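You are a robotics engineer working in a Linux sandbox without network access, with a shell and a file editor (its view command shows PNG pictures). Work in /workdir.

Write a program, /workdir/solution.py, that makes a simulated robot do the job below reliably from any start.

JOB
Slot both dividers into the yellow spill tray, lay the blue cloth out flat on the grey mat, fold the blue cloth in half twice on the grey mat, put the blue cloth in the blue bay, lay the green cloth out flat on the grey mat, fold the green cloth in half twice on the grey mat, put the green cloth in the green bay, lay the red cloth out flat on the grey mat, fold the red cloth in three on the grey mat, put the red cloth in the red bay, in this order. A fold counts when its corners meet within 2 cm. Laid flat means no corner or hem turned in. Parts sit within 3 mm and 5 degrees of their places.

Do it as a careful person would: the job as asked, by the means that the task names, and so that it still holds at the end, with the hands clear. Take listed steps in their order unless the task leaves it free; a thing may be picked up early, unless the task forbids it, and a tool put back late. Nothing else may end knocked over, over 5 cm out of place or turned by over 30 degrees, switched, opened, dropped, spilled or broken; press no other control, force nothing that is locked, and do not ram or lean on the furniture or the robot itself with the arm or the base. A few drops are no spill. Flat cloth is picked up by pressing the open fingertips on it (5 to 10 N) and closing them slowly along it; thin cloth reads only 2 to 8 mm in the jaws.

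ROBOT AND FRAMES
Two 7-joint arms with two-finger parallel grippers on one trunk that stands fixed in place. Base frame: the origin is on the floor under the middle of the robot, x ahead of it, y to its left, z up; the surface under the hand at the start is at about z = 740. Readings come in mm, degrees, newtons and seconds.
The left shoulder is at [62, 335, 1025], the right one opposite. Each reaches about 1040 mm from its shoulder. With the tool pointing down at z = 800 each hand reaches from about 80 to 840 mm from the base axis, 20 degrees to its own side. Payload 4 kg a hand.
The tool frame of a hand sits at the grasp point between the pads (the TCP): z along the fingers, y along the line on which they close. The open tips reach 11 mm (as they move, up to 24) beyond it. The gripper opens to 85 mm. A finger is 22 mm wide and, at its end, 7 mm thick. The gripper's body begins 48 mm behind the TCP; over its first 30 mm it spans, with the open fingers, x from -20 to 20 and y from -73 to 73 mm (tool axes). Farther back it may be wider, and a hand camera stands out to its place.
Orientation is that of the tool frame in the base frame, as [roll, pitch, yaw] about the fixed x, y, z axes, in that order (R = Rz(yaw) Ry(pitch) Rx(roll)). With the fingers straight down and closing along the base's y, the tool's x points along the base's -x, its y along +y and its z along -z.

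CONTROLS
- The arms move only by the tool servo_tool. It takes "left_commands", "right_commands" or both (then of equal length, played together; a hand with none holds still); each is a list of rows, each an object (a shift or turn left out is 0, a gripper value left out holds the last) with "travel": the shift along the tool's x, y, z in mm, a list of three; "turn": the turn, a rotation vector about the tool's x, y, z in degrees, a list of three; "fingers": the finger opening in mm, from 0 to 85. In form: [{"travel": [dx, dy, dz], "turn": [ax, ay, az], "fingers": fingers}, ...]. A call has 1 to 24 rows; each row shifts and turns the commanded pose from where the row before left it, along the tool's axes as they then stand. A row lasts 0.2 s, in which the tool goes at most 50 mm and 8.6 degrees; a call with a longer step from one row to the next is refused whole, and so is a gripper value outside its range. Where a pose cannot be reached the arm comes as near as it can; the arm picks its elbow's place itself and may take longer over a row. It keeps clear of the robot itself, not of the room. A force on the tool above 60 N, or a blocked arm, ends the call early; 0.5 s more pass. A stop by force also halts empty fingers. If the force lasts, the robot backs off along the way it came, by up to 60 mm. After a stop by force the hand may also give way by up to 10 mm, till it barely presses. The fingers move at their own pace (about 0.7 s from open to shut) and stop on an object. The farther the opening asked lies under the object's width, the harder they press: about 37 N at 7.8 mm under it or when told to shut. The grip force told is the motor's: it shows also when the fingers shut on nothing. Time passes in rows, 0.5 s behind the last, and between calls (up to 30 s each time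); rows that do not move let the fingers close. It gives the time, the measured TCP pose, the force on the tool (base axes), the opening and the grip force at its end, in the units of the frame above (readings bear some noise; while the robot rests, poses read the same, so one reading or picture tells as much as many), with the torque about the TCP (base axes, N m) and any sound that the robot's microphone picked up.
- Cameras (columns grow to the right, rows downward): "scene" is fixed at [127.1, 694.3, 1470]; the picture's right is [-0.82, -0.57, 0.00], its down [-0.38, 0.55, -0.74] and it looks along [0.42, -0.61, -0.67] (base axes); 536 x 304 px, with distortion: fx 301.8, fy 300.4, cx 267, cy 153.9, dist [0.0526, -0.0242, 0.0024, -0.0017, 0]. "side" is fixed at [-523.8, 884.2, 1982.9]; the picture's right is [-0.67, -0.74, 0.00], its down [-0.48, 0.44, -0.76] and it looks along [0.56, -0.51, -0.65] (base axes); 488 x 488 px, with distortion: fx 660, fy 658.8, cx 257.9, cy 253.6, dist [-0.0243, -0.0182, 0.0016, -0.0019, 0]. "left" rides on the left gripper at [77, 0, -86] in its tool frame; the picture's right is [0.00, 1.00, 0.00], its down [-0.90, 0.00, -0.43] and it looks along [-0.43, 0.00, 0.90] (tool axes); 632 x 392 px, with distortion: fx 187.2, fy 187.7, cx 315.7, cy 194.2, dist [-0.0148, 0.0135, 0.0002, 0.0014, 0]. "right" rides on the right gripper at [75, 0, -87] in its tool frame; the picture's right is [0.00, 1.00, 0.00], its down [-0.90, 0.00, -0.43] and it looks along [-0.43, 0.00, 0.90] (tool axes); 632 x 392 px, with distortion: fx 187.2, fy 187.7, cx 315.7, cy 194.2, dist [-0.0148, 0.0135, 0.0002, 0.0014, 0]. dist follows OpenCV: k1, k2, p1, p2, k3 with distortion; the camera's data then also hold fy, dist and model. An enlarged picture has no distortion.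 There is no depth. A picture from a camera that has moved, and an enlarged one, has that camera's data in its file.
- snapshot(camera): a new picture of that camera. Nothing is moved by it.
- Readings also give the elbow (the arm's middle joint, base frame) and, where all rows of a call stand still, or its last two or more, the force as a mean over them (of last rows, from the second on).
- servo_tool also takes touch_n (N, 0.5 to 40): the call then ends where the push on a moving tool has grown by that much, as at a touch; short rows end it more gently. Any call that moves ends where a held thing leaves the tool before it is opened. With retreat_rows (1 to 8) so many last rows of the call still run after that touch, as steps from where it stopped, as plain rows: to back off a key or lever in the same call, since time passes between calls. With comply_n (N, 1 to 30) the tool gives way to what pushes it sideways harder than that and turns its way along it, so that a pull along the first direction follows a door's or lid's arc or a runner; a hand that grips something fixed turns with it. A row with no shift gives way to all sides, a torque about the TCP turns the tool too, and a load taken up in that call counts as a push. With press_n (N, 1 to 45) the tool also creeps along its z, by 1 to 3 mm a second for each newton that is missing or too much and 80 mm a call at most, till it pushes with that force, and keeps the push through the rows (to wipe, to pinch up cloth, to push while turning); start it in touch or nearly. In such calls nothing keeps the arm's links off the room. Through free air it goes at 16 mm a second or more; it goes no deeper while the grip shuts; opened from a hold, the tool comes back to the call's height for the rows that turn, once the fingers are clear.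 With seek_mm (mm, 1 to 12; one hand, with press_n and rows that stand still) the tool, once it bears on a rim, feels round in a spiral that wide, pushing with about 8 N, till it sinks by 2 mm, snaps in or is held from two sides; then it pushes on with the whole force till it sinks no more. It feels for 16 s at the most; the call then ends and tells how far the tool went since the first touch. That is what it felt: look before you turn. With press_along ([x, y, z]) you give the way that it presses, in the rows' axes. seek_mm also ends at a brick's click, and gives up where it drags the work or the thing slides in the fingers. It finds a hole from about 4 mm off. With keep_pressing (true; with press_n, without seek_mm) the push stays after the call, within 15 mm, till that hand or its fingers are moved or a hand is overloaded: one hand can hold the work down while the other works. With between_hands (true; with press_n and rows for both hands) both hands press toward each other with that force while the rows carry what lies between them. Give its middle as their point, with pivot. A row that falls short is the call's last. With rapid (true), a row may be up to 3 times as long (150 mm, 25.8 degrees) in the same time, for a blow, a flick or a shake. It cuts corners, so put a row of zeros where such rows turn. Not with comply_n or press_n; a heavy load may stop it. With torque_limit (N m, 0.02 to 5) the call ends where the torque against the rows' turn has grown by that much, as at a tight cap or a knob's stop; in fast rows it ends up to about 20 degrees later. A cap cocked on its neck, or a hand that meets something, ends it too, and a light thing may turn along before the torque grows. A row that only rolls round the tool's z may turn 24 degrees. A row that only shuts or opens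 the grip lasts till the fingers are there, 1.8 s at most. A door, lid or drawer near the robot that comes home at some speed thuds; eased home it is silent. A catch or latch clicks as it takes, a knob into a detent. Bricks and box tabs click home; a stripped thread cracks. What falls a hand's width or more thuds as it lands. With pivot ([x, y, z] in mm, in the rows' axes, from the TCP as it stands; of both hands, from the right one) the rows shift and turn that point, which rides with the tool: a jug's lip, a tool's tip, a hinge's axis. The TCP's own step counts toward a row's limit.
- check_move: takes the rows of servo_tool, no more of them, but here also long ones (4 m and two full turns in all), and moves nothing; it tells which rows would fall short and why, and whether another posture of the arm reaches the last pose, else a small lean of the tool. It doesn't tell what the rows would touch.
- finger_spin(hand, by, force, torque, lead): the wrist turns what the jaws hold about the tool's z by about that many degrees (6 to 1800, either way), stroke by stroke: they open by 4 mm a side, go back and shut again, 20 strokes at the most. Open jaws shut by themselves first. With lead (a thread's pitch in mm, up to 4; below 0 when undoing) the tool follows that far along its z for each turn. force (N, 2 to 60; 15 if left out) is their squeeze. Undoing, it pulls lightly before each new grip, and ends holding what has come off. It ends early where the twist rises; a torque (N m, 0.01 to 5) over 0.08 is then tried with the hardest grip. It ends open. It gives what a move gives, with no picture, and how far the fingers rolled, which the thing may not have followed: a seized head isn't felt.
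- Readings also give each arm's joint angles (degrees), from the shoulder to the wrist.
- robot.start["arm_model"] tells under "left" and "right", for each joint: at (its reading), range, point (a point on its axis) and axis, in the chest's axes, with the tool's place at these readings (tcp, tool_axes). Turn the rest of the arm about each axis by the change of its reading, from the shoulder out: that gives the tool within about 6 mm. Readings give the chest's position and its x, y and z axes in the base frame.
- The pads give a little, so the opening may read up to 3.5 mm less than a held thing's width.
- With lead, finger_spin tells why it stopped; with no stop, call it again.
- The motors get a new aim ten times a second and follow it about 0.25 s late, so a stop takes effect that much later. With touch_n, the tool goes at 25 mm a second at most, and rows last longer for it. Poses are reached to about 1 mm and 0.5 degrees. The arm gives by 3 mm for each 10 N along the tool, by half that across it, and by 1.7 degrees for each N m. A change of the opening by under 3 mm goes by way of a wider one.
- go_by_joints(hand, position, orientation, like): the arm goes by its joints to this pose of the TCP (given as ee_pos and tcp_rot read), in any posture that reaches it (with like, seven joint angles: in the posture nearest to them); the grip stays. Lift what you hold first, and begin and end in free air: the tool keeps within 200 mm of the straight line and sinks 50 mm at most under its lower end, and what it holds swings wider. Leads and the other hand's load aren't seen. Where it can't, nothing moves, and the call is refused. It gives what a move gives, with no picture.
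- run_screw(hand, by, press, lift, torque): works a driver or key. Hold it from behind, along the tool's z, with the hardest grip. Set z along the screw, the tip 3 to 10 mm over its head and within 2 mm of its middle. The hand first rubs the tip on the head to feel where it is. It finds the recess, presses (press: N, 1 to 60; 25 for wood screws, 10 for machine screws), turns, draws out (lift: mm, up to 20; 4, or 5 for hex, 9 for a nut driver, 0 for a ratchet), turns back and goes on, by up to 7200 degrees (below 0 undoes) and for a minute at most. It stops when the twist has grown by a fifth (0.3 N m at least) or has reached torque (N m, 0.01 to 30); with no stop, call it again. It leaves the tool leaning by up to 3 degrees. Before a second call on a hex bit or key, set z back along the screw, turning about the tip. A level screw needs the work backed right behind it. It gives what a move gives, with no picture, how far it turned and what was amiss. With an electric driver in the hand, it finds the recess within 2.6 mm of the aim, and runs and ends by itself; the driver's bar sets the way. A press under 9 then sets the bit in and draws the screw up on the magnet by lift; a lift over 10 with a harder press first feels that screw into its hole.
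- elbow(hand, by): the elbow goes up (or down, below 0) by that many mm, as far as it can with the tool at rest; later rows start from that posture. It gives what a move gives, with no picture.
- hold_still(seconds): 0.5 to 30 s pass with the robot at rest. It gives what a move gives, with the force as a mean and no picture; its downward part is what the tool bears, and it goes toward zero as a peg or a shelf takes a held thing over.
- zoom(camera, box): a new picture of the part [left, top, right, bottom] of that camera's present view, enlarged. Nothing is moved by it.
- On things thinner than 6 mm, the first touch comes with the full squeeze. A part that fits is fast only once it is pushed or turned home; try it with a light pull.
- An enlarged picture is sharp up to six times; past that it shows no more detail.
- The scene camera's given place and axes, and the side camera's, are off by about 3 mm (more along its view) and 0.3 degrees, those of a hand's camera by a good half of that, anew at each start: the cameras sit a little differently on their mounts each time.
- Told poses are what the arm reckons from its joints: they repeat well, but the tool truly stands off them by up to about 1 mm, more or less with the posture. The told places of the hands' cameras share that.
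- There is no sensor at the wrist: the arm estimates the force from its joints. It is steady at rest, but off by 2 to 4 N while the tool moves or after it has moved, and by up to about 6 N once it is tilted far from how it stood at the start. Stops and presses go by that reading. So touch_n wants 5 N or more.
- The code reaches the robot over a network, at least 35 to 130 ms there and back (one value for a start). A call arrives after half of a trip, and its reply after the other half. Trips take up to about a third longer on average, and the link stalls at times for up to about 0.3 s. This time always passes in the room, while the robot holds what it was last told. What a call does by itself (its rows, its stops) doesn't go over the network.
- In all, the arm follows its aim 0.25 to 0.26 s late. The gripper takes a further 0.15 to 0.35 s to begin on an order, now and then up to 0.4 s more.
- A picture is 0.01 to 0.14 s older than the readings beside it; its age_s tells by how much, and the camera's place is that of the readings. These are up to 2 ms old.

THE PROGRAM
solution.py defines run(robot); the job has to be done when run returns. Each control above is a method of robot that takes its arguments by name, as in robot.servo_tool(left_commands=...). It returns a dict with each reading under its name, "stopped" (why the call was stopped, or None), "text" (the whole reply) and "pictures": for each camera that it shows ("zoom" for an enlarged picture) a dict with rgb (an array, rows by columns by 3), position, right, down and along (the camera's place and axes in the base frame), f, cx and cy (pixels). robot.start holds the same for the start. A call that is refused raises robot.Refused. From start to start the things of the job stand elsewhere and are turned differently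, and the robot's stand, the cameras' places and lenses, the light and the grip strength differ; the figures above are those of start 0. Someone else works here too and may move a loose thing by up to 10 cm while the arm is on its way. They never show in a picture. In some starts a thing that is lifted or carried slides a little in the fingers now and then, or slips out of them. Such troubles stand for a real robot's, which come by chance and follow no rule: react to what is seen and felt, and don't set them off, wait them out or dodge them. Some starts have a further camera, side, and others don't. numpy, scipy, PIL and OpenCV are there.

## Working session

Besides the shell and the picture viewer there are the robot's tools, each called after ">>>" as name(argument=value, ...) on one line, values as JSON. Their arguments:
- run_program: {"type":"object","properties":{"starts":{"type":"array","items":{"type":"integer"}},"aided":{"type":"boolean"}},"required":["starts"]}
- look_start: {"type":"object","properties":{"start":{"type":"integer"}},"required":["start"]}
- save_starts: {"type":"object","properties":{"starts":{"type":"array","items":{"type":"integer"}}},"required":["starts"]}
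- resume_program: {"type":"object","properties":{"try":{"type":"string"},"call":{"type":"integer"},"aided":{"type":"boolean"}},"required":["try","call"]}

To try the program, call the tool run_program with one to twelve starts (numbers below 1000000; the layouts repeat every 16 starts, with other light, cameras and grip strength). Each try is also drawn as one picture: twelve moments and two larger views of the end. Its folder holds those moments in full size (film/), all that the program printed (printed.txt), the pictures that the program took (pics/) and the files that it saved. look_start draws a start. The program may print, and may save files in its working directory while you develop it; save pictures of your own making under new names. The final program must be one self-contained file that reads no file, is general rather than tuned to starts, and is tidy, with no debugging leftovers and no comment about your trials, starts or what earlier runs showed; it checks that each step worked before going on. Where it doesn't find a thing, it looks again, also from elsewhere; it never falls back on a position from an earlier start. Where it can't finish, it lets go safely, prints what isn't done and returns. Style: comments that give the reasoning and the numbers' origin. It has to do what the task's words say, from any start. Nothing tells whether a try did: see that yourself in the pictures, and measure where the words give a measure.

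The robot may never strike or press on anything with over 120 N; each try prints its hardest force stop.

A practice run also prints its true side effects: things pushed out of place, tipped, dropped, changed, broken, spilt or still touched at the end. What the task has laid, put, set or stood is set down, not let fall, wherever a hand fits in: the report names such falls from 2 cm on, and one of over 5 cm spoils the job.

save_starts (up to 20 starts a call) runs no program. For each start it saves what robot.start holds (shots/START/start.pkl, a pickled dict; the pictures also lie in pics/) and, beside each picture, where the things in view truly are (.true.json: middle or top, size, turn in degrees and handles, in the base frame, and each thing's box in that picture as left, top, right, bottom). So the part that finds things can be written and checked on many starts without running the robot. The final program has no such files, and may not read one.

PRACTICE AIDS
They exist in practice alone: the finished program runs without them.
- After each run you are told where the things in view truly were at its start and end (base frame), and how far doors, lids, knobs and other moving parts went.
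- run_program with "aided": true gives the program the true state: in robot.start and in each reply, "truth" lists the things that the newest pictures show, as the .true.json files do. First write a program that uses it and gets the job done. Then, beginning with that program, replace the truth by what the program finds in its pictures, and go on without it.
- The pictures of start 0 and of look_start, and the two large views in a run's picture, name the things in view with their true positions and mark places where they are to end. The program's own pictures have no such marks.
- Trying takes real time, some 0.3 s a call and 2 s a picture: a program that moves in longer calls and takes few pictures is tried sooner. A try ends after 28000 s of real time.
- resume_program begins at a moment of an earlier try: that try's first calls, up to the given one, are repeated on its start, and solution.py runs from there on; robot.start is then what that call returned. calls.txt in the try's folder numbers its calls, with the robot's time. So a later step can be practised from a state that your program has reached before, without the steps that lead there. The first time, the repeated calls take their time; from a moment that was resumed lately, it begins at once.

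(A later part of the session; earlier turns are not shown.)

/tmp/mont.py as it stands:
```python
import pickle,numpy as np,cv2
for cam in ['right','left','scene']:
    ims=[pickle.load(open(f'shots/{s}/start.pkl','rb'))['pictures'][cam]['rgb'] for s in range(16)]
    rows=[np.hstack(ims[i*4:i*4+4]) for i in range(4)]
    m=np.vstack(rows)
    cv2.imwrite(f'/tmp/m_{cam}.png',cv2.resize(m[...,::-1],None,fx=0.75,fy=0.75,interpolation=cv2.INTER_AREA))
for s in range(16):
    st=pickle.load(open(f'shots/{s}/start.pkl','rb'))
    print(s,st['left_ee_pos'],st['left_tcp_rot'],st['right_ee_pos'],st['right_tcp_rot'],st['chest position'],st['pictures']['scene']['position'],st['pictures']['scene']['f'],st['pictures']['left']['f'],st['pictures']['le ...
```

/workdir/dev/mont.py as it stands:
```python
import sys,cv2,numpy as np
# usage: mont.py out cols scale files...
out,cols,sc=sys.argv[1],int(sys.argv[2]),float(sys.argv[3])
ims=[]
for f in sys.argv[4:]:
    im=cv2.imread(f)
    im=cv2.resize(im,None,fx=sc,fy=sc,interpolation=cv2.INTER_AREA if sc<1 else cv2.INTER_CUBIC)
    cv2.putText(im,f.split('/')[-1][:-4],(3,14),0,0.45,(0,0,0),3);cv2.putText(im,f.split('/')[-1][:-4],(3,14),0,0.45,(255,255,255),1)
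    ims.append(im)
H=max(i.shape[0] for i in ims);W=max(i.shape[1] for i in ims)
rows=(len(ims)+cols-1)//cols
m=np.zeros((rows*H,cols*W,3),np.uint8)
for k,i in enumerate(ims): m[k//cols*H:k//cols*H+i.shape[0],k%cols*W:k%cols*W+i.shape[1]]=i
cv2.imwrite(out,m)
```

```bash
cd /workdir; cat > dev/base.py <<'E'
import numpy as np, cv2, pickle, time
from scipy.spatial.transform import Rotation as Rot
np.set_printoptions(precision=1, suppress=True, linewidth=200)
A = np.array

def down(yaw, lean=0.0, toward=None):
    """Fingers down, camera side toward yaw+180; lean tips the fingers toward the heading `toward`."""
    t = np.radians(yaw if toward is None else toward)
    return (Rot.from_rotvec(np.radians(lean) * A([np.sin(t), -np.cos(t), 0])) * Rot.from_euler('z', yaw, degrees=True)).as_matrix() @ np.diag([-1., 1, -1])

class Chain:
    def __init__(s, start, h):
        m = start['arm_model'][h]
        s.at=np.array(m['at']); s.pt=np.array(m['point'])+start['chest position']; s.ax=np.array(m['axis']); s.ax/=np.linalg.norm(s.ax,axis=1)[:,None]
        s.tcp=np.array(m['tcp'])+start['chest position']; s.R=np.array(m['tool_axes']).T; s.rng=np.array(m['range'])
    def fk(s,q):
        R=np.eye(3); t=np.zeros(3); P=[];A=[]
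        for i in range(7):
            p=R@s.pt[i]+t; a=R@s.ax[i]; P.append(p);A.append(a)
            Q=Rot.from_rotvec(a*np.radians(q[i]-s.at[i])).as_matrix()
            R=Q@R; t=Q@(t-p)+p
        return R@s.tcp+t, R@s.R, np.array(P), np.array(A)
    def ik(s,p,R,q0,fix3=None):
        q=np.array(q0,float)
        if fix3 is not None: q[2]=fix3
        for it in range(100):
            pp,RR,P,A=s.fk(q)
            e=np.r_[p-pp,200*Rot.from_matrix(R@RR.T).as_rotvec()]
            if np.linalg.norm(e)<0.05: break
            J=np.vstack([np.cross(A,pp-P).T,200*A.T])
            if fix3 is not None: J[:,2]=0
            dq=J.T@np.linalg.solve(J@J.T+25*np.eye(6),e)
            dq*=min(1,0.3/np.abs(dq).max())
            q+=np.degrees(dq)
        return q,np.linalg.norm(e),P[3]

def project(p, X):
    d = np.atleast_2d(X) - p['position']
    x, y = d @ p['right'] / (d @ p['along']), d @ p['down'] / (d @ p['along'])
    if 'dist' in p:
        k1, k2, p1, p2, k3 = p['dist']; r2 = x * x + y * y; g = 1 + r2 * (k1 + r2 * (k2 + r2 * k3))
        x, y = x * g + 2 * p1 * x * y + p2 * (r2 + 2 * x * x), y * g + p1 * (r2 + 2 * y * y) + 2 * p2 * x * y
    return np.c_[p['f'] * x + p['cx'], p.get('fy', p['f']) * y + p['cy']]

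class Bot:
    def __init__(s, robot):
        s.r = robot
        s.last = robot.start
        s.cmd = {}
        s.T = {}
        for h in ('left', 'right'): s.sync(h)
        s.lens = dict(f=187.2, fy=187.7, cx=315.7, cy=194.2)
        if 'arm_model' in robot.start: s.chain = {h: Chain(robot.start, h) for h in ('left', 'right')}
        s.note(robot.start)
    def note(s, r):
        s.last = r
        for t in r.get('truth') or []: s.T[t['name']] = t
        ex = [l for l in r['text'].split('\n') if not l.startswith(('left_', 'right_', 'chest', 'time_s', 'taken', 'stops so')) and 'joints allow' not in l and 'of its own' not in l]
        if ex: print('   !', ex)
        return r
    def pos(s, h): return np.array(s.last[h + '_ee_pos'], float)
    def rot(s, h): return Rot.from_euler('xyz', s.last[h + '_tcp_rot'], degrees=True).as_matrix()
    def sync(s, h): s.cmd[h] = (s.pos(h), s.rot(h))
    def show(s, h, tag=''):
        l = s.last
        print(tag, h, 't', l['time_s'], 'p', l[h + '_ee_pos'], 'F', l[h + '_contact_force'], 'gap', l[h + '_finger_gap'], l[h + '_finger_force'], 'q', np.round(l[h + '_joint angles']).astype(int), 'wall %.0f' % (time.time() - T0))
    def joints(s, h, p, R):
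        q, e, _ = s.chain[h].ik(A(p, float), R, [0, 30, 0, 80, 0, 70, 0], 0)
        s.note(s.r.go_by_joints(hand=h, position=[float(v) for v in p], orientation=Rot.from_matrix(R).as_euler('xyz', degrees=True).tolist(), like=q.tolist()))
        s.cmd[h] = (A(p, float), R)
    def grip(s, hs, w, rows=1, **kw):
        return s.note(s.r.servo_tool(**{h + '_commands': [{'fingers': w}] * rows for h in hs}, **kw))
    def go(s, goals, step=45., turn=8., fingers=None, n=None, **kw):
        N = 1
        goals = {h: (A(p, float), s.cmd[h][1] if R is None else R) for h, (p, R) in goals.items()}
        for h, (p, R) in goals.items():
            p0, R0 = s.cmd[h]
            N = max(N, int(np.ceil(np.linalg.norm(np.array(p) - p0) / step)), int(np.ceil(np.degrees(Rot.from_matrix(R0.T @ R).magnitude()) / turn)))
        if n: N = max(N, n)
        rows = {}
        for h, (p, R) in goals.items():
            p0, R0 = s.cmd[h]
            rv = Rot.from_matrix(R0.T @ R).as_rotvec()
            d = (np.array(p) - p0) / N
            rr = []
            for i in range(N):
                Ri = R0 @ Rot.from_rotvec(rv * i / N).as_matrix()
                row = {'travel': (Ri.T @ d).tolist(), 'turn': np.degrees(rv / N).tolist()}
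                if fingers is not None: row['fingers'] = fingers
                rr.append(row)
            rows[h] = rr
        for i in range(0, N, 24):
            s.note(s.r.servo_tool(**{h + '_commands': rr[i:i + 24] for h, rr in rows.items()}, **kw))
            if s.last['stopped']: break
        for h, (p, R) in goals.items():
            if s.last['stopped'] or 'press_n' in kw: s.sync(h)
            else: s.cmd[h] = (np.array(p, float), R)
        return s.last
    def snap(s, cam):
        r = s.r.snapshot(camera=cam)
        for t in r.get('truth') or []: s.T[t['name']] = t
        return r['pictures'][cam]
    def zoom(s, h, X, pic=None):
        if pic is None:
            R = s.rot(h)
            pic = dict(s.lens, position=s.pos(h) + R @ [76, 0, -86.5], right=R @ [0, 1, 0], down=R @ [-.902, 0, -.431], along=R @ [-.431, 0, .902])
        uv = project(pic, X)
        H, W = pic['rgb'].shape[:2] if 'rgb' in pic else (392, 632)
        box = np.clip(np.r_[uv.min(0), uv.max(0)], 0, [W, H, W, H])
        r = s.r.zoom(camera=h, box=[int(v) for v in box])
        for t in r.get('truth') or []: s.T[t['name']] = t
        return r['pictures']['zoom']
T0 = time.time()
def cube(c, r, rz=0): return A(c) + A([[i * r, j * r, k * rz] for i in (-1, 1) for j in (-1, 1) for k in (-1, 1)])
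E
cat dev/base.py > solution.py; cat >> solution.py <<'E'
def run(robot):
    b = Bot(robot); T = b.T
    mat = A(T['grey mat']['top'])
    b.joints('left', [400, 435, 950], down(180)); b.show('left')
    b.joints('right', [425, -200, 950], down(180)); b.show('right')
    b.snap('left')
    c = A(T['blue cloth']['centre'])
    b.zoom('left', cube(c, 130))
    k = A(T['blue cloth']['own_corners'][2], float)
    b.zoom('left', cube(k, 40))
    d = (c - k)[:2]; d /= np.linalg.norm(d)
    g = k + np.r_[d * 30, 0]
    yaw = np.degrees(np.arctan2(d[1], d[0])) + 90
    print(yaw)
    b.go({'left': ([g[0], g[1], 790], down(yaw))}, fingers=40); b.show('left')
    b.snap('left')
    b.go({'left': ([g[0], g[1], 750], None)}, step=5, touch_n=6); b.show('left', 'touch')
    b.snap('left')
    b.note(robot.servo_tool(left_commands=[{'fingers': 40}]*2 + [{'fingers': w} for w in (36, 32, 28, 24, 20, 16, 12, 8, 4, 0, 0, 0)], press_n=7)); b.sync('left'); b.show('left', 'closed')
    b.snap('left')
    b.go({'left': ([g[0], g[1], 850], None)}, step=25); b.show('left', 'lift')
    b.snap('left')
    b.go({'left': ([425, 200, 1200], down(180))}, step=35); b.show('left', 'lift')
    b.go({'right': ([425, -150, 950], down(90, 65))}); b.show('right')
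    p = b.snap('right'); print(T['blue cloth'])
    b.zoom('right', cube([425, 200, 980], 100, 240), p)
    b.snap('scene'); b.snap('left')
    b.show('left', 'end')
E
```

```text
(no output)
```

>>> run_program(starts=[0], aided=true)

```text
start 0: the program ran to its end; ended at 34 s after 19 calls; force stops 0; side effects: blue cloth is still touched; picture: runs/003_start0/film.png
truly, at the start (base frame, mm): long divider middle [787.0, -132.0, 760.0], turned -90.0 degrees; short divider middle [673.0, -217.0, 765.0], turned -84.0 degrees; blue cloth middle [387.0, 435.0, 757.0], its own corners [[378.0, 500.0, 741.0], [314.0, 404.0, 743.0], [398.0, 325.0, 743.0], [471.0, 517.0, 741.0]], 36% lying open; grey mat top [425.0, 60.0, 741.0], turned -90.0 degrees; blue bay top [369.0, -222.0, 744.0], turned -90.0 degrees; green cloth middle [704.0, 400.0, 755.0], its own corners [[713.0, 438.0, 741.0], [775.0, 392.0, 741.0], [700.0, 462.0, 773.0], [620.0, 463.0, 741.0]], 26% lying open; green bay top [540.0, -222.0, 744.0], turned -90.0 degrees; red cloth middle [686.0, 115.0, 758.0], its own corners [[669.0, 129.0, 741.0], [765.0, 20.0, 742.0], [666.0, 57.0, 781.0], [664.0, 231.0, 742.0]], 27% lying open; red bay top [455.0, -374.0, 744.0], turned -90.0 degrees; spill tray middle [455.0, -290.0, 757.0], turned -90.0 degrees; divider stand middle [694.0, -214.0, 748.0], turned -84.0 degrees
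truly, at the end (base frame, mm): long divider middle [787.0, -132.0, 760.0], turned -90.0 degrees; short divider middle [673.0, -217.0, 765.0], turned -84.0 degrees; blue cloth middle [437.0, 205.0, 1036.0], its own corners [[407.0, 225.0, 874.0], [365.0, 181.0, 984.0], [427.0, 193.0, 1159.0], [435.0, 151.0, 980.0]], 13% lying open; grey mat top [425.0, 60.0, 741.0], turned -90.0 degrees; blue bay top [369.0, -222.0, 744.0], turned -90.0 degrees; green cloth middle [704.0, 400.0, 755.0], its own corners [[713.0, 438.0, 741.0], [775.0, 392.0, 741.0], [700.0, 462.0, 773.0], [620.0, 463.0, 741.0]], 26% lying open; green bay top [540.0, -222.0, 744.0], turned -90.0 degrees; red cloth middle [686.0, 115.0, 758.0], its own corners [[669.0, 129.0, 741.0], [765.0, 20.0, 742.0], [666.0, 57.0, 781.0], [664.0, 231.0, 742.0]], 27% lying open; red bay top [455.0, -374.0, 744.0], turned -90.0 degrees; spill tray middle [455.0, -290.0, 757.0], turned -90.0 degrees; divider stand middle [694.0, -214.0, 748.0], turned -84.0 degrees
 left t 9.6 p [400.0, 435.0, 950.0] F [-2.8, -1.1, 0.2] gap 85.2 0.2 q [-17  13   1 111   0  56  18] wall 14
 right t 18.4 p [425.3, -199.8, 950.6] F [0.2, -0.8, 0.8] gap 85.2 0.0 q [ 20  17   1 105   0  58 -19] wall 23
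185.71059313749964
 left t 20.4 p [394.8, 354.7, 790.1] F [-1.4, 0.1, 1.6] gap 40.0 0.0 q [ -4  30   1 127  -1  23   0] wall 29
   ! ["stopped in row 7 (left hand): the force on the tool changed by as much as was asked; the commanded pose now lies on the row's line, as far along as the tool got"]
touch left t 22.4 p [395.2, 355.0, 764.1] F [-0.9, 1.1, 1.9] gap 40.0 0.1 q [ -4  34   0 128  -1  18   0] wall 36
closed left t 26.2 p [396.0, 354.9, 765.7] F [-0.6, -0.2, 7.9] gap 2.3 36.8 q [ -4  34   0 127  -1  18   0] wall 52
lift left t 27.6 p [393.8, 354.0, 847.9] F [-1.8, -2.4, 0.4] gap 2.3 36.2 q [ -4  22   1 124  -1  35   0] wall 59
lift left t 30.4 p [425.9, 197.9, 1197.0] F [-2.2, 1.3, 1.1] gap 2.3 36.2 q [ 15  12  -7  66   2 103 -21] wall 72
 right t 33.7 p [425.2, -149.9, 950.3] F [2.1, 0.0, 1.2] gap 85.2 0.0 q [-14  36   2 119 -66  75 -25] wall 80
{'name': 'blue cloth', 'centre': [436.0, 205.0, 1036.0], 'corners': [[482.0, 233.0, 960.0], [443.0, 272.0, 935.0], [364.0, 182.0, 984.0], [435.0, 150.0, 980.0]], 'top_z': 1188.0, 'own_corners': [[407.0, 224.0, 874.0], [364.0, 182.0, 984.0], [427.0, 193.0, 1159.0], [435.0, 150.0, 980.0]], 'lies_open': 0.13}
end left t 33.7 p [426.1, 198.6, 1196.6] F [-2.6, 0.9, -1.2] gap 2.3 37.1 q [ 15  12  -7  66   2 103 -21] wall 88
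```

```bash
cd /workdir; ls runs/003_start0/pics/*.png; python3 dev/mont.py /tmp/m.png 3 1 $(ls runs/003_start0/pics/*.png | grep -v /000_)
```

```text
runs/003_start0/pics/000_left.png
runs/003_start0/pics/000_right.png
runs/003_start0/pics/000_scene.png
runs/003_start0/pics/000_side.png
runs/003_start0/pics/005_left.png
runs/003_start0/pics/006_zoom.png
runs/003_start0/pics/007_zoom.png
runs/003_start0/pics/009_left.png
runs/003_start0/pics/011_left.png
runs/003_start0/pics/014_left.png
runs/003_start0/pics/016_left.png
runs/003_start0/pics/020_right.png
runs/003_start0/pics/021_zoom.png
runs/003_start0/pics/022_scene.png
runs/003_start0/pics/023_left.png
```

View /tmp/m.png

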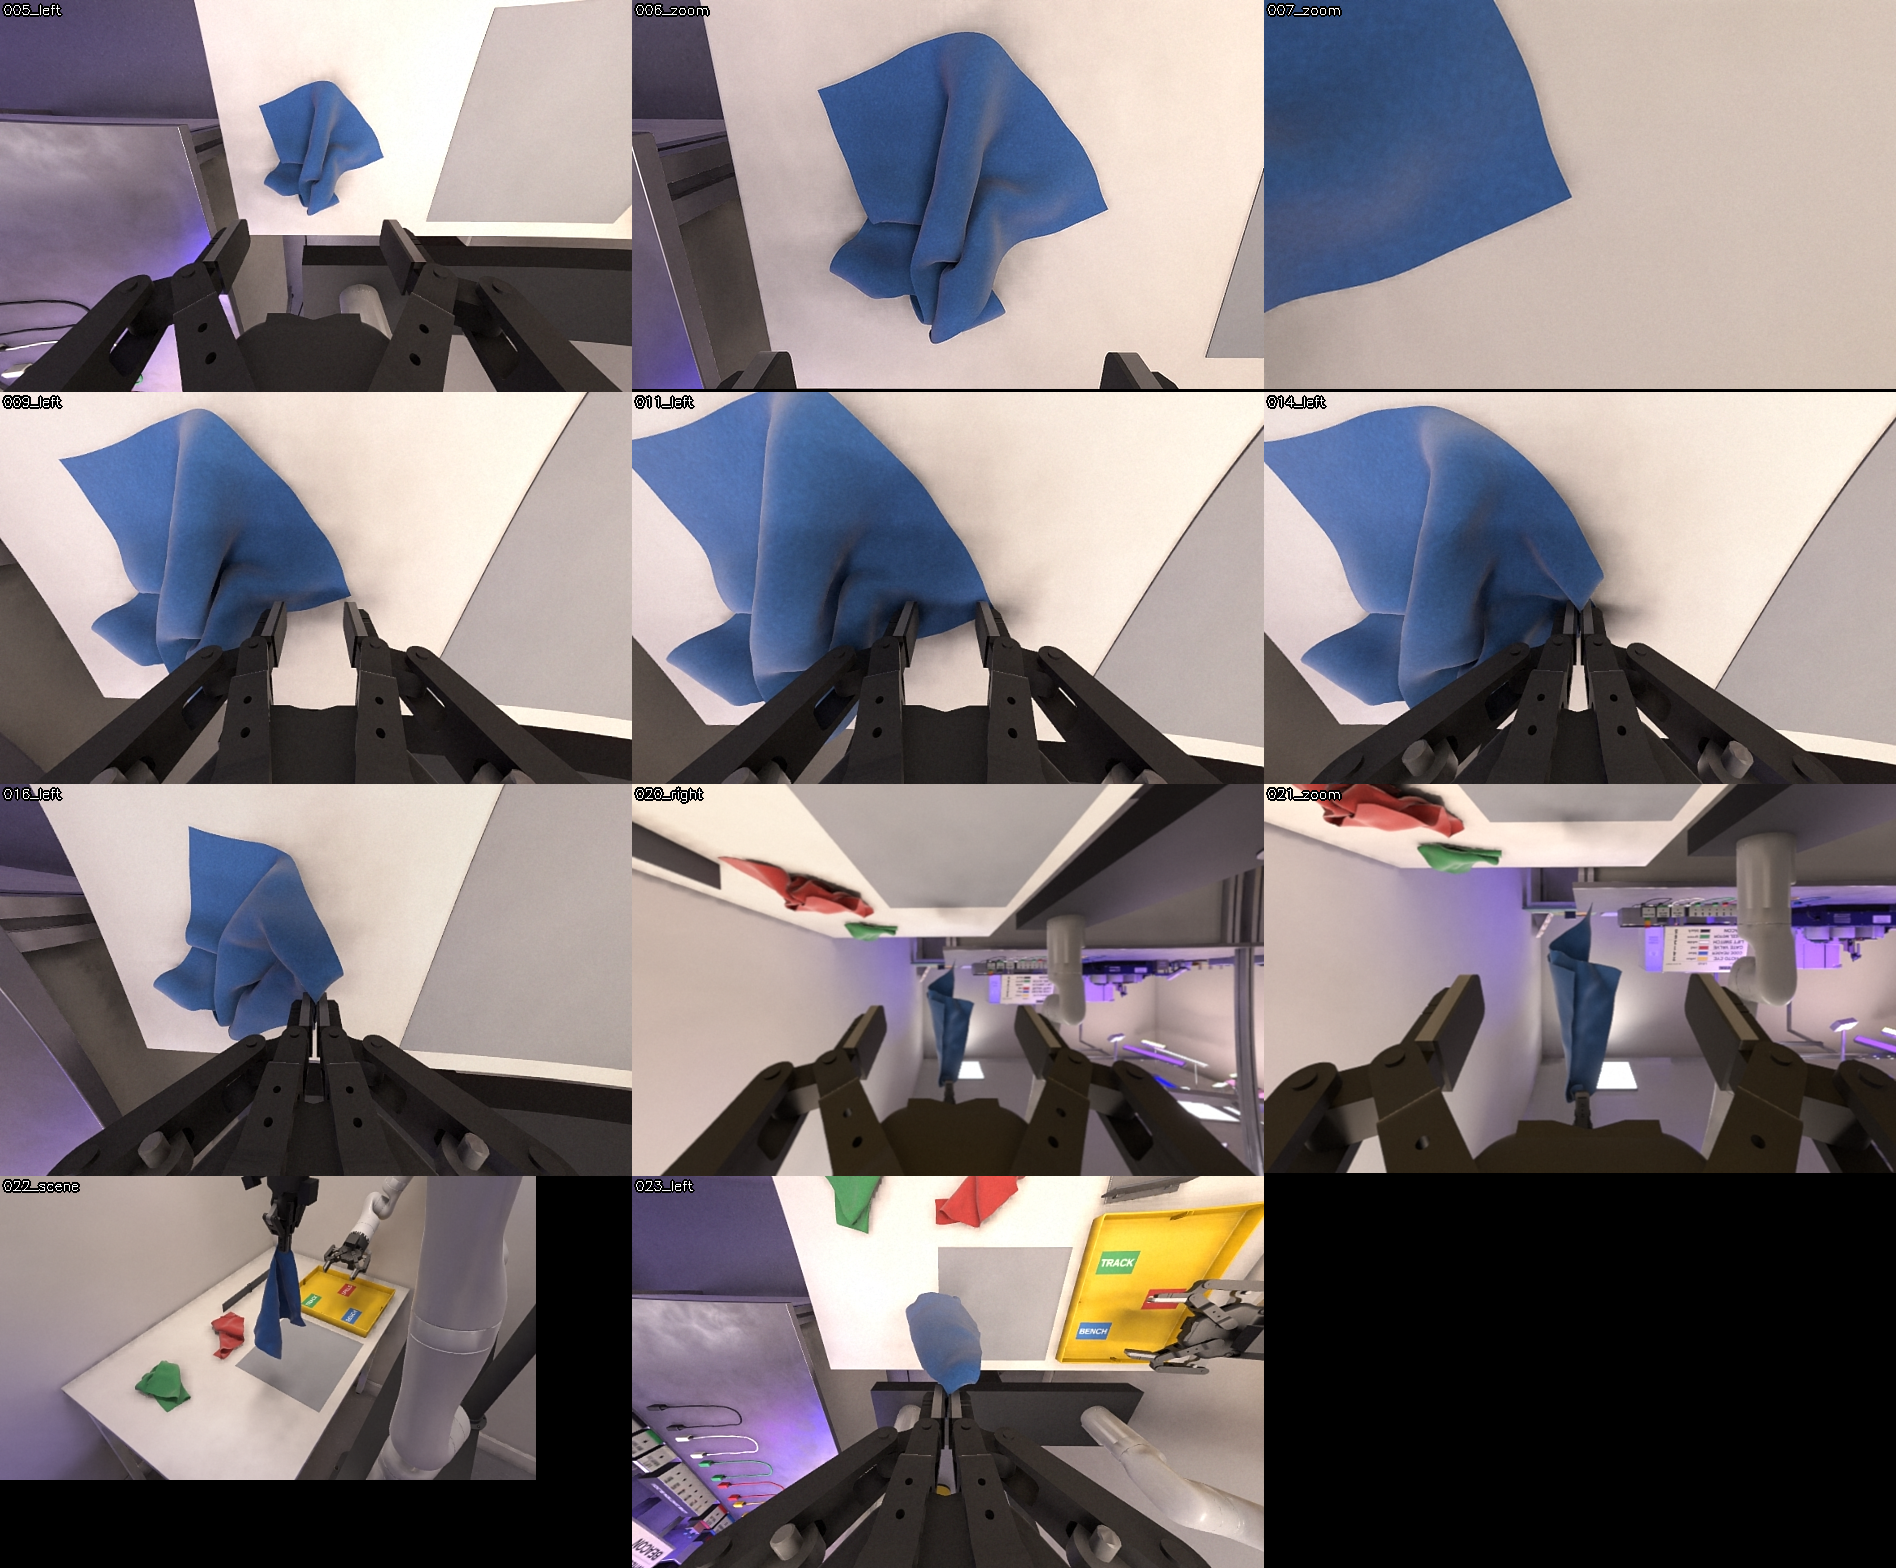

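```bash
cd /workdir; cat >> dev/base.py <<'E'
def view_pose(b, h, X, dist, yaws=None):
    """Pose with X in the free upper part of the picture, seen as nearly from above as the reach allows."""
    X = A(X, float); sh = b.chain[h].pt[0]
    az = np.degrees(np.arctan2(X[1] - sh[1], X[0] - sh[0]))
    for lean in (0, 8, 16, 24, 32, 40, 48):
        R = down(az + 180, lean, az)
        ray = R @ A([-np.sin(np.radians(3)), 0, np.cos(np.radians(3))])
        p = X - ray * dist - R @ [76, 0, -86.5]
        q, e, _ = b.chain[h].ik(p, R, [0, 30, 0, 80, 0, 70, 0], 0)
        if e < 1 and q[3] > 25 and abs(q[5]) < 112: return p, R
    raise Exception('no view')
E
cat dev/base.py > solution.py; cat >> solution.py <<'E'
def run(robot):
    b = Bot(robot); T = b.T; D = {}
    tr = A(T['spill tray']['centre'])
    b.joints('left', *view_pose(b, 'left', T['blue cloth']['centre'], 340))
    b.joints('right', *view_pose(b, 'right', tr, 380))
    D['tray'] = b.snap('right'); D['trayz'] = b.zoom('right', cube(tr, 190))
    for c in ('blue', 'green', 'red'):
        X = A(T[c + ' cloth']['centre'])
        b.go({'left': view_pose(b, 'left', X, 340)})
        D[c] = b.zoom('left', cube(X, 150)); b.show('left')
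    b.go({'left': view_pose(b, 'left', T['blue cloth']['centre'], 340)})
    X = (A(T['long divider']['centre']) * 2 + A(T['short divider']['centre'])) / 3
    b.go({'right': view_pose(b, 'right', X, 300)}); b.show('right')
    D['div'] = b.snap('right'); D['divz'] = b.zoom('right', cube(X, 170))
    D['T'] = T
    pickle.dump(D, open('data.pkl', 'wb'))
E
```

```text
(no output)
```

>>> run_program(starts=[0,1,2,5,9,13], aided=true)

```text
start 0: the program ran to its end; ended at 28 s after 14 calls; force stops 0; side effects: none; picture: runs/004_start0/film.png
truly, at the start (base frame, mm): long divider middle [787.0, -132.0, 760.0], turned -90.0 degrees; short divider middle [673.0, -217.0, 765.0], turned -84.0 degrees; blue cloth middle [387.0, 435.0, 757.0], its own corners [[378.0, 500.0, 741.0], [314.0, 404.0, 743.0], [398.0, 325.0, 743.0], [471.0, 517.0, 741.0]], 36% lying open; grey mat top [425.0, 60.0, 741.0], turned -90.0 degrees; blue bay top [369.0, -222.0, 744.0], turned -90.0 degrees; green cloth middle [704.0, 400.0, 755.0], its own corners [[713.0, 438.0, 741.0], [775.0, 392.0, 741.0], [700.0, 462.0, 773.0], [620.0, 463.0, 741.0]], 26% lying open; green bay top [540.0, -222.0, 744.0], turned -90.0 degrees; red cloth middle [686.0, 115.0, 758.0], its own corners [[669.0, 129.0, 741.0], [765.0, 20.0, 742.0], [666.0, 57.0, 781.0], [664.0, 231.0, 742.0]], 27% lying open; red bay top [455.0, -374.0, 744.0], turned -90.0 degrees; spill tray middle [455.0, -290.0, 757.0], turned -90.0 degrees; divider stand middle [694.0, -214.0, 748.0], turned -84.0 degrees
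truly, at the end (base frame, mm): long divider middle [787.0, -132.0, 760.0], turned -90.0 degrees; short divider middle [673.0, -217.0, 765.0], turned -84.0 degrees; blue cloth middle [387.0, 435.0, 757.0], its own corners [[378.0, 500.0, 741.0], [314.0, 404.0, 743.0], [398.0, 325.0, 743.0], [471.0, 517.0, 741.0]], 36% lying open; grey mat top [425.0, 60.0, 741.0], turned -90.0 degrees; blue bay top [369.0, -222.0, 744.0], turned -90.0 degrees; green cloth middle [704.0, 400.0, 755.0], its own corners [[713.0, 438.0, 741.0], [775.0, 392.0, 741.0], [700.0, 462.0, 773.0], [620.0, 463.0, 741.0]], 26% lying open; green bay top [540.0, -222.0, 744.0], turned -90.0 degrees; red cloth middle [686.0, 115.0, 758.0], its own corners [[669.0, 129.0, 741.0], [765.0, 20.0, 742.0], [666.0, 57.0, 781.0], [664.0, 231.0, 742.0]], 27% lying open; red bay top [455.0, -374.0, 744.0], turned -90.0 degrees; divider stand middle [694.0, -214.0, 748.0], turned -84.0 degrees; spill tray middle [455.0, -290.0, 757.0], turned -90.0 degrees
 left t 17.3 p [331.6, 416.9, 1009.5] F [-2.0, -0.4, 1.4] gap 85.2 0.1 q [ -9  -1   9 114   0  66   0] wall 21
 left t 19.7 p [646.0, 393.2, 1007.7] F [-2.1, 0.2, 0.4] gap 85.2 0.0 q [-4 41  5 53 -3 86  2] wall 25
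 left t 22.2 p [631.3, 135.1, 1011.2] F [-0.7, 1.2, 0.8] gap 85.2 0.0 q [18 44 -1 48  1 88  0] wall 30
 right t 27.8 p [690.5, -174.6, 974.6] F [0.2, -0.8, 2.1] gap 85.2 0.0 q [13 53 -2 36  1 91  0] wall 36

start 1: the program ran to its end; ended at 26 s after 14 calls; force stops 0; side effects: none; picture: runs/004_start1/film.png
truly, at the start (base frame, mm): long divider middle [771.0, -281.0, 765.0], turned -108.0 degrees; short divider middle [729.0, -267.0, 765.0], turned -108.0 degrees; blue cloth middle [445.0, 393.0, 754.0], its own corners [[407.0, 454.0, 741.0], [381.0, 362.0, 741.0], [520.0, 265.0, 746.0], [518.0, 496.0, 741.0]], 48% lying open; grey mat top [475.0, 10.0, 741.0], turned -90.0 degrees; blue bay top [419.0, -272.0, 744.0], turned -90.0 degrees; green cloth middle [697.0, 333.0, 754.0], its own corners [[696.0, 364.0, 741.0], [770.0, 334.0, 741.0], [719.0, 409.0, 769.0], [597.0, 367.0, 741.0]], 27% lying open; green bay top [590.0, -272.0, 744.0], turned -90.0 degrees; red cloth middle [757.0, 106.0, 757.0], its own corners [[735.0, 132.0, 741.0], [772.0, -6.0, 742.0], [715.0, 162.0, 759.0], [721.0, 220.0, 741.0]], 23% lying open; red bay top [505.0, -424.0, 744.0], turned -90.0 degrees; spill tray middle [505.0, -340.0, 757.0], turned -90.0 degrees; divider stand middle [750.0, -274.0, 748.0], turned -108.0 degrees
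truly, at the end (base frame, mm): long divider middle [771.0, -281.0, 765.0], turned -108.0 degrees; short divider middle [729.0, -267.0, 765.0], turned -108.0 degrees; blue cloth middle [445.0, 393.0, 754.0], its own corners [[407.0, 454.0, 741.0], [381.0, 362.0, 741.0], [520.0, 265.0, 746.0], [518.0, 496.0, 741.0]], 48% lying open; grey mat top [475.0, 10.0, 741.0], turned -90.0 degrees; blue bay top [419.0, -272.0, 744.0], turned -90.0 degrees; green cloth middle [697.0, 333.0, 754.0], its own corners [[696.0, 364.0, 741.0], [770.0, 334.0, 741.0], [719.0, 409.0, 769.0], [597.0, 367.0, 741.0]], 27% lying open; green bay top [590.0, -272.0, 744.0], turned -90.0 degrees; red cloth middle [757.0, 106.0, 757.0], its own corners [[735.0, 132.0, 741.0], [772.0, -6.0, 742.0], [715.0, 162.0, 759.0], [721.0, 220.0, 741.0]], 23% lying open; red bay top [505.0, -424.0, 744.0], turned -90.0 degrees; divider stand middle [750.0, -274.0, 748.0], turned -108.0 degrees; spill tray middle [505.0, -340.0, 757.0], turned -90.0 degrees
 left t 16.8 p [387.6, 384.1, 1006.7] F [1.3, -2.0, -0.9] gap 85.1 0.1 q [-11   6  -2 108   0  66   0] wall 22
 left t 18.6 p [639.4, 332.1, 1006.8] F [-0.5, -1.3, -2.7] gap 85.1 0.1 q [-2 40 -3 56  2 84 -1] wall 25
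 left t 21.0 p [669.0, 135.3, 998.7] F [1.4, -3.3, -1.7] gap 85.1 0.1 q [14 43 -7 53  5 77 -3] wall 29
 right t 26.1 p [696.8, -280.4, 977.7] F [0.3, 0.1, 0.6] gap 85.1 0.0 q [ 4 50 -1 40  1 89  0] wall 35

start 2: the program ran to its end; ended at 26 s after 14 calls; force stops 0; side effects: none; picture: runs/004_start2/film.png
truly, at the start (base frame, mm): long divider middle [758.0, -299.0, 765.0], turned -95.0 degrees; short divider middle [714.0, -295.0, 765.0], turned -95.0 degrees; blue cloth middle [423.0, 335.0, 757.0], its own corners [[426.0, 369.0, 742.0], [373.0, 296.0, 741.0], [430.0, 255.0, 741.0], [505.0, 408.0, 742.0]], 26% lying open; grey mat top [475.0, -40.0, 741.0], turned -90.0 degrees; blue bay top [419.0, -322.0, 744.0], turned -90.0 degrees; green cloth middle [791.0, 272.0, 755.0], its own corners [[807.0, 308.0, 741.0], [870.0, 258.0, 741.0], [794.0, 340.0, 770.0], [675.0, 303.0, 741.0]], 26% lying open; green bay top [590.0, -322.0, 744.0], turned -90.0 degrees; red cloth middle [712.0, 9.0, 757.0], its own corners [[698.0, 31.0, 741.0], [723.0, -98.0, 742.0], [687.0, 24.0, 774.0], [672.0, 127.0, 741.0]], 25% lying open; red bay top [505.0, -474.0, 744.0], turned -90.0 degrees; spill tray middle [505.0, -390.0, 757.0], turned -90.0 degrees; divider stand middle [736.0, -297.0, 748.0], turned -95.0 degrees
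truly, at the end (base frame, mm): long divider middle [758.0, -299.0, 765.0], turned -95.0 degrees; short divider middle [714.0, -295.0, 765.0], turned -95.0 degrees; blue cloth middle [423.0, 335.0, 757.0], its own corners [[426.0, 369.0, 742.0], [373.0, 296.0, 741.0], [430.0, 255.0, 741.0], [505.0, 408.0, 742.0]], 26% lying open; grey mat top [475.0, -40.0, 741.0], turned -90.0 degrees; blue bay top [419.0, -322.0, 744.0], turned -90.0 degrees; green cloth middle [791.0, 272.0, 755.0], its own corners [[807.0, 308.0, 741.0], [870.0, 258.0, 741.0], [794.0, 340.0, 770.0], [675.0, 303.0, 741.0]], 26% lying open; green bay top [590.0, -322.0, 744.0], turned -90.0 degrees; red cloth middle [712.0, 9.0, 757.0], its own corners [[698.0, 31.0, 741.0], [723.0, -98.0, 742.0], [687.0, 24.0, 774.0], [672.0, 127.0, 741.0]], 25% lying open; red bay top [505.0, -474.0, 744.0], turned -90.0 degrees; divider stand middle [736.0, -297.0, 748.0], turned -95.0 degrees; spill tray middle [505.0, -390.0, 757.0], turned -90.0 degrees
 left t 17.2 p [365.0, 334.2, 1010.5] F [-0.4, 1.3, 1.3] gap 85.3 0.0 q [ -2   2  -2 111   0  66   0] wall 23
 left t 19.5 p [698.5, 279.3, 997.4] F [0.4, -0.8, 1.1] gap 85.3 0.0 q [ 4 43 -2 52  2 78 -1] wall 26
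 left t 21.3 p [628.9, 49.9, 999.1] F [1.5, 0.2, 2.0] gap 85.3 0.0 q [23 42 -7 55  5 76 -3] wall 30
 right t 25.8 p [683.4, -300.1, 977.2] F [0.6, 0.0, 0.3] gap 85.3 0.1 q [ 1 48 -3 46  2 86 -1] wall 36

start 5: the program ran to its end; ended at 26 s after 14 calls; force stops 0; side effects: none; picture: runs/004_start5/film.png
truly, at the start (base frame, mm): long divider middle [889.0, -279.0, 760.0], turned -86.0 degrees; short divider middle [727.0, -247.0, 765.0], turned -96.0 degrees; blue cloth middle [448.0, 350.0, 755.0], its own corners [[412.0, 415.0, 741.0], [390.0, 321.0, 747.0], [525.0, 230.0, 744.0], [513.0, 457.0, 741.0]], 46% lying open; grey mat top [475.0, 10.0, 741.0], turned -90.0 degrees; blue bay top [419.0, -272.0, 744.0], turned -90.0 degrees; green cloth middle [686.0, 363.0, 754.0], its own corners [[691.0, 402.0, 741.0], [774.0, 373.0, 755.0], [682.0, 422.0, 763.0], [573.0, 361.0, 741.0]], 29% lying open; green bay top [590.0, -272.0, 744.0], turned -90.0 degrees; red cloth middle [800.0, 99.0, 760.0], its own corners [[771.0, 132.0, 741.0], [794.0, -2.0, 742.0], [762.0, 104.0, 780.0], [789.0, 221.0, 741.0]], 26% lying open; red bay top [505.0, -424.0, 744.0], turned -90.0 degrees; spill tray middle [505.0, -340.0, 757.0], turned -90.0 degrees
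truly, at the end (base frame, mm): long divider middle [889.0, -279.0, 760.0], turned -86.0 degrees; short divider middle [727.0, -247.0, 765.0], turned -96.0 degrees; blue cloth middle [448.0, 350.0, 755.0], its own corners [[412.0, 415.0, 741.0], [390.0, 321.0, 747.0], [525.0, 230.0, 744.0], [513.0, 457.0, 741.0]], 46% lying open; grey mat top [475.0, 10.0, 741.0], turned -90.0 degrees; blue bay top [419.0, -272.0, 744.0], turned -90.0 degrees; green cloth middle [686.0, 363.0, 754.0], its own corners [[691.0, 402.0, 741.0], [774.0, 373.0, 755.0], [682.0, 422.0, 763.0], [573.0, 361.0, 741.0]], 29% lying open; green bay top [590.0, -272.0, 744.0], turned -90.0 degrees; red cloth middle [800.0, 99.0, 760.0], its own corners [[771.0, 132.0, 741.0], [794.0, -2.0, 742.0], [762.0, 104.0, 780.0], [789.0, 221.0, 741.0]], 26% lying open; red bay top [505.0, -424.0, 744.0], turned -90.0 degrees; divider stand middle [749.0, -249.0, 748.0], turned -96.0 degrees; spill tray middle [505.0, -340.0, 757.0], turned -90.0 degrees
 left t 16.1 p [389.9, 346.8, 1007.8] F [-1.5, 1.1, -1.0] gap 85.3 0.1 q [ -6   6  -3 108   0  66   0] wall 22
 left t 18.1 p [627.9, 360.5, 1006.7] F [-2.5, 0.4, -0.4] gap 85.3 0.1 q [-3 38  1 60  0 83  0] wall 25
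 left t 20.0 p [711.1, 126.0, 1002.1] F [0.9, 3.0, -0.2] gap 85.3 0.0 q [16 51 -3 36  2 86 -1] wall 28
 right t 25.5 p [745.9, -274.3, 963.7] F [-0.8, -3.0, -1.0] gap 85.3 0.0 q [ 4 52 -1 40  1 80 -1] wall 36

start 9: the program ran to its end; ended at 27 s after 14 calls; force stops 0; side effects: none; picture: runs/004_start9/film.png
truly, at the start (base frame, mm): long divider middle [811.0, -153.0, 760.0], turned -128.0 degrees; short divider middle [691.0, -164.0, 765.0], turned -94.0 degrees; blue cloth middle [404.0, 391.0, 756.0], its own corners [[366.0, 468.0, 741.0], [356.0, 356.0, 741.0], [481.0, 275.0, 745.0], [495.0, 463.0, 741.0]], 41% lying open; grey mat top [425.0, 110.0, 741.0], turned -90.0 degrees; blue bay top [369.0, -172.0, 744.0], turned -90.0 degrees; green cloth middle [737.0, 438.0, 753.0], its own corners [[755.0, 484.0, 741.0], [806.0, 422.0, 742.0], [733.0, 502.0, 758.0], [650.0, 500.0, 741.0]], 25% lying open; green bay top [540.0, -172.0, 744.0], turned -90.0 degrees; red cloth middle [704.0, 178.0, 758.0], its own corners [[666.0, 199.0, 741.0], [727.0, 85.0, 742.0], [679.0, 218.0, 764.0], [662.0, 293.0, 741.0]], 24% lying open; red bay top [455.0, -324.0, 744.0], turned -90.0 degrees; spill tray middle [455.0, -240.0, 757.0], turned -90.0 degrees; divider stand middle [713.0, -166.0, 748.0], turned -94.0 degrees
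truly, at the end (base frame, mm): long divider middle [811.0, -153.0, 760.0], turned -128.0 degrees; short divider middle [691.0, -164.0, 765.0], turned -94.0 degrees; blue cloth middle [404.0, 391.0, 756.0], its own corners [[366.0, 468.0, 741.0], [356.0, 356.0, 741.0], [481.0, 275.0, 745.0], [495.0, 463.0, 741.0]], 41% lying open; grey mat top [425.0, 110.0, 741.0], turned -90.0 degrees; blue bay top [369.0, -172.0, 744.0], turned -90.0 degrees; green cloth middle [737.0, 438.0, 753.0], its own corners [[755.0, 484.0, 741.0], [806.0, 422.0, 742.0], [733.0, 502.0, 758.0], [650.0, 500.0, 741.0]], 25% lying open; green bay top [540.0, -172.0, 744.0], turned -90.0 degrees; red cloth middle [704.0, 178.0, 758.0], its own corners [[666.0, 199.0, 741.0], [727.0, 85.0, 742.0], [679.0, 218.0, 764.0], [662.0, 293.0, 741.0]], 24% lying open; red bay top [455.0, -324.0, 744.0], turned -90.0 degrees; divider stand middle [713.0, -166.0, 748.0], turned -94.0 degrees; spill tray middle [455.0, -240.0, 757.0], turned -90.0 degrees
 left t 16.9 p [346.7, 380.8, 1009.2] F [2.2, -0.7, 0.4] gap 85.0 0.0 q [-21   1 -11 113   0  66   0] wall 22
 left t 19.5 p [679.8, 428.7, 1005.1] F [0.2, -1.9, 0.7] gap 85.0 0.1 q [-12  48  -8  40   6  92  -2] wall 26
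 left t 21.3 p [647.7, 191.4, 1011.1] F [1.8, 0.8, 0.0] gap 85.0 0.0 q [  9  44 -12  48   9  89  -4] wall 30
 right t 26.6 p [683.7, -177.7, 964.7] F [1.1, -1.7, -0.2] gap 85.0 0.1 q [14 44  0 57  0 72  0] wall 35

start 13: the program ran to its end; ended at 26 s after 14 calls; force stops 0; side effects: none; picture: runs/004_start13/film.png
truly, at the start (base frame, mm): long divider middle [894.0, -230.0, 760.0], turned 89.0 degrees; short divider middle [686.0, -235.0, 765.0], turned -113.0 degrees; blue cloth middle [393.0, 311.0, 756.0], its own corners [[359.0, 351.0, 743.0], [333.0, 284.0, 741.0], [480.0, 248.0, 744.0], [460.0, 418.0, 741.0]], 31% lying open; grey mat top [425.0, 10.0, 741.0], turned -90.0 degrees; blue bay top [369.0, -272.0, 744.0], turned -90.0 degrees; green cloth middle [736.0, 292.0, 756.0], its own corners [[735.0, 324.0, 741.0], [806.0, 317.0, 743.0], [755.0, 356.0, 768.0], [624.0, 296.0, 741.0]], 25% lying open; green bay top [540.0, -272.0, 744.0], turned -90.0 degrees; red cloth middle [708.0, 29.0, 758.0], its own corners [[696.0, 62.0, 741.0], [712.0, -80.0, 742.0], [679.0, 67.0, 753.0], [659.0, 135.0, 741.0]], 24% lying open; red bay top [455.0, -424.0, 744.0], turned -90.0 degrees; spill tray middle [455.0, -340.0, 757.0], turned -90.0 degrees; divider stand middle [706.0, -244.0, 748.0], turned -113.0 degrees
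truly, at the end (base frame, mm): long divider middle [894.0, -230.0, 760.0], turned 89.0 degrees; short divider middle [686.0, -235.0, 765.0], turned -113.0 degrees; blue cloth middle [393.0, 311.0, 756.0], its own corners [[359.0, 351.0, 743.0], [333.0, 284.0, 741.0], [480.0, 248.0, 744.0], [460.0, 418.0, 741.0]], 31% lying open; grey mat top [425.0, 10.0, 741.0], turned -90.0 degrees; blue bay top [369.0, -272.0, 744.0], turned -90.0 degrees; green cloth middle [736.0, 292.0, 756.0], its own corners [[735.0, 324.0, 741.0], [806.0, 317.0, 743.0], [755.0, 356.0, 768.0], [624.0, 296.0, 741.0]], 25% lying open; green bay top [540.0, -272.0, 744.0], turned -90.0 degrees; red cloth middle [708.0, 29.0, 758.0], its own corners [[696.0, 62.0, 741.0], [712.0, -80.0, 742.0], [679.0, 67.0, 753.0], [659.0, 135.0, 741.0]], 24% lying open; red bay top [455.0, -424.0, 744.0], turned -90.0 degrees; divider stand middle [706.0, -244.0, 748.0], turned -113.0 degrees; spill tray middle [455.0, -340.0, 757.0], turned -90.0 degrees
 left t 16.9 p [335.0, 314.2, 1009.0] F [0.6, 2.0, 1.0] gap 85.3 0.0 q [ -6  -1  -9 115   0  66   1] wall 22
 left t 19.2 p [677.0, 295.2, 1008.4] F [0.5, 1.8, -0.1] gap 85.3 0.0 q [ 1 46 -6 43  4 90 -2] wall 26
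 left t 21.1 p [623.8, 68.6, 1000.8] F [0.5, 3.0, -1.0] gap 85.3 0.0 q [ 20  40 -11  58   8  74  -4] wall 29
 right t 26.1 p [736.0, -242.0, 965.2] F [-0.1, -0.3, 0.4] gap 85.3 0.1 q [ 7 51 -2 43  1 79 -1] wall 35
```

```bash
cd /workdir; ls runs runs/*_start13
```

```text
runs:
002_start0
003_start0
004_start0
004_start1
004_start13
004_start2
004_start5
004_start9

runs/004_start13:
calls.txt
data.pkl
film
film.png
pics
printed.txt
solution.py
```

```bash
cd /workdir; cat > /tmp/v.py <<'E'
import sys,pickle,glob; sys.path.insert(0,'dev')
from base import *
rows=[]
for c in ('blue','green','red'):
    r=[]
    for s in (0,1,2,5,9,13):
        D=pickle.load(open(f'runs/004_start{s}/data.pkl','rb')); p=D[c]; im=p['rgb'][...,::-1].copy()
        for k,uv in enumerate(project(p,A(D['T'][c+' cloth']['own_corners']))):
            cv2.putText(im,str(k),(int(uv[0])+6,int(uv[1])-6),0,.5,(0,255,255),1); cv2.circle(im,(int(uv[0]),int(uv[1])),7,(0,255,255),1)
        im=cv2.copyMakeBorder(im,0,400,0,100,0)
        r.append(im[30:370,156:476])
    rows.append(np.hstack(r))
cv2.imwrite('/tmp/m.png',np.vstack(rows))
E
python3 /tmp/v.py
```

```text
(no output)
```

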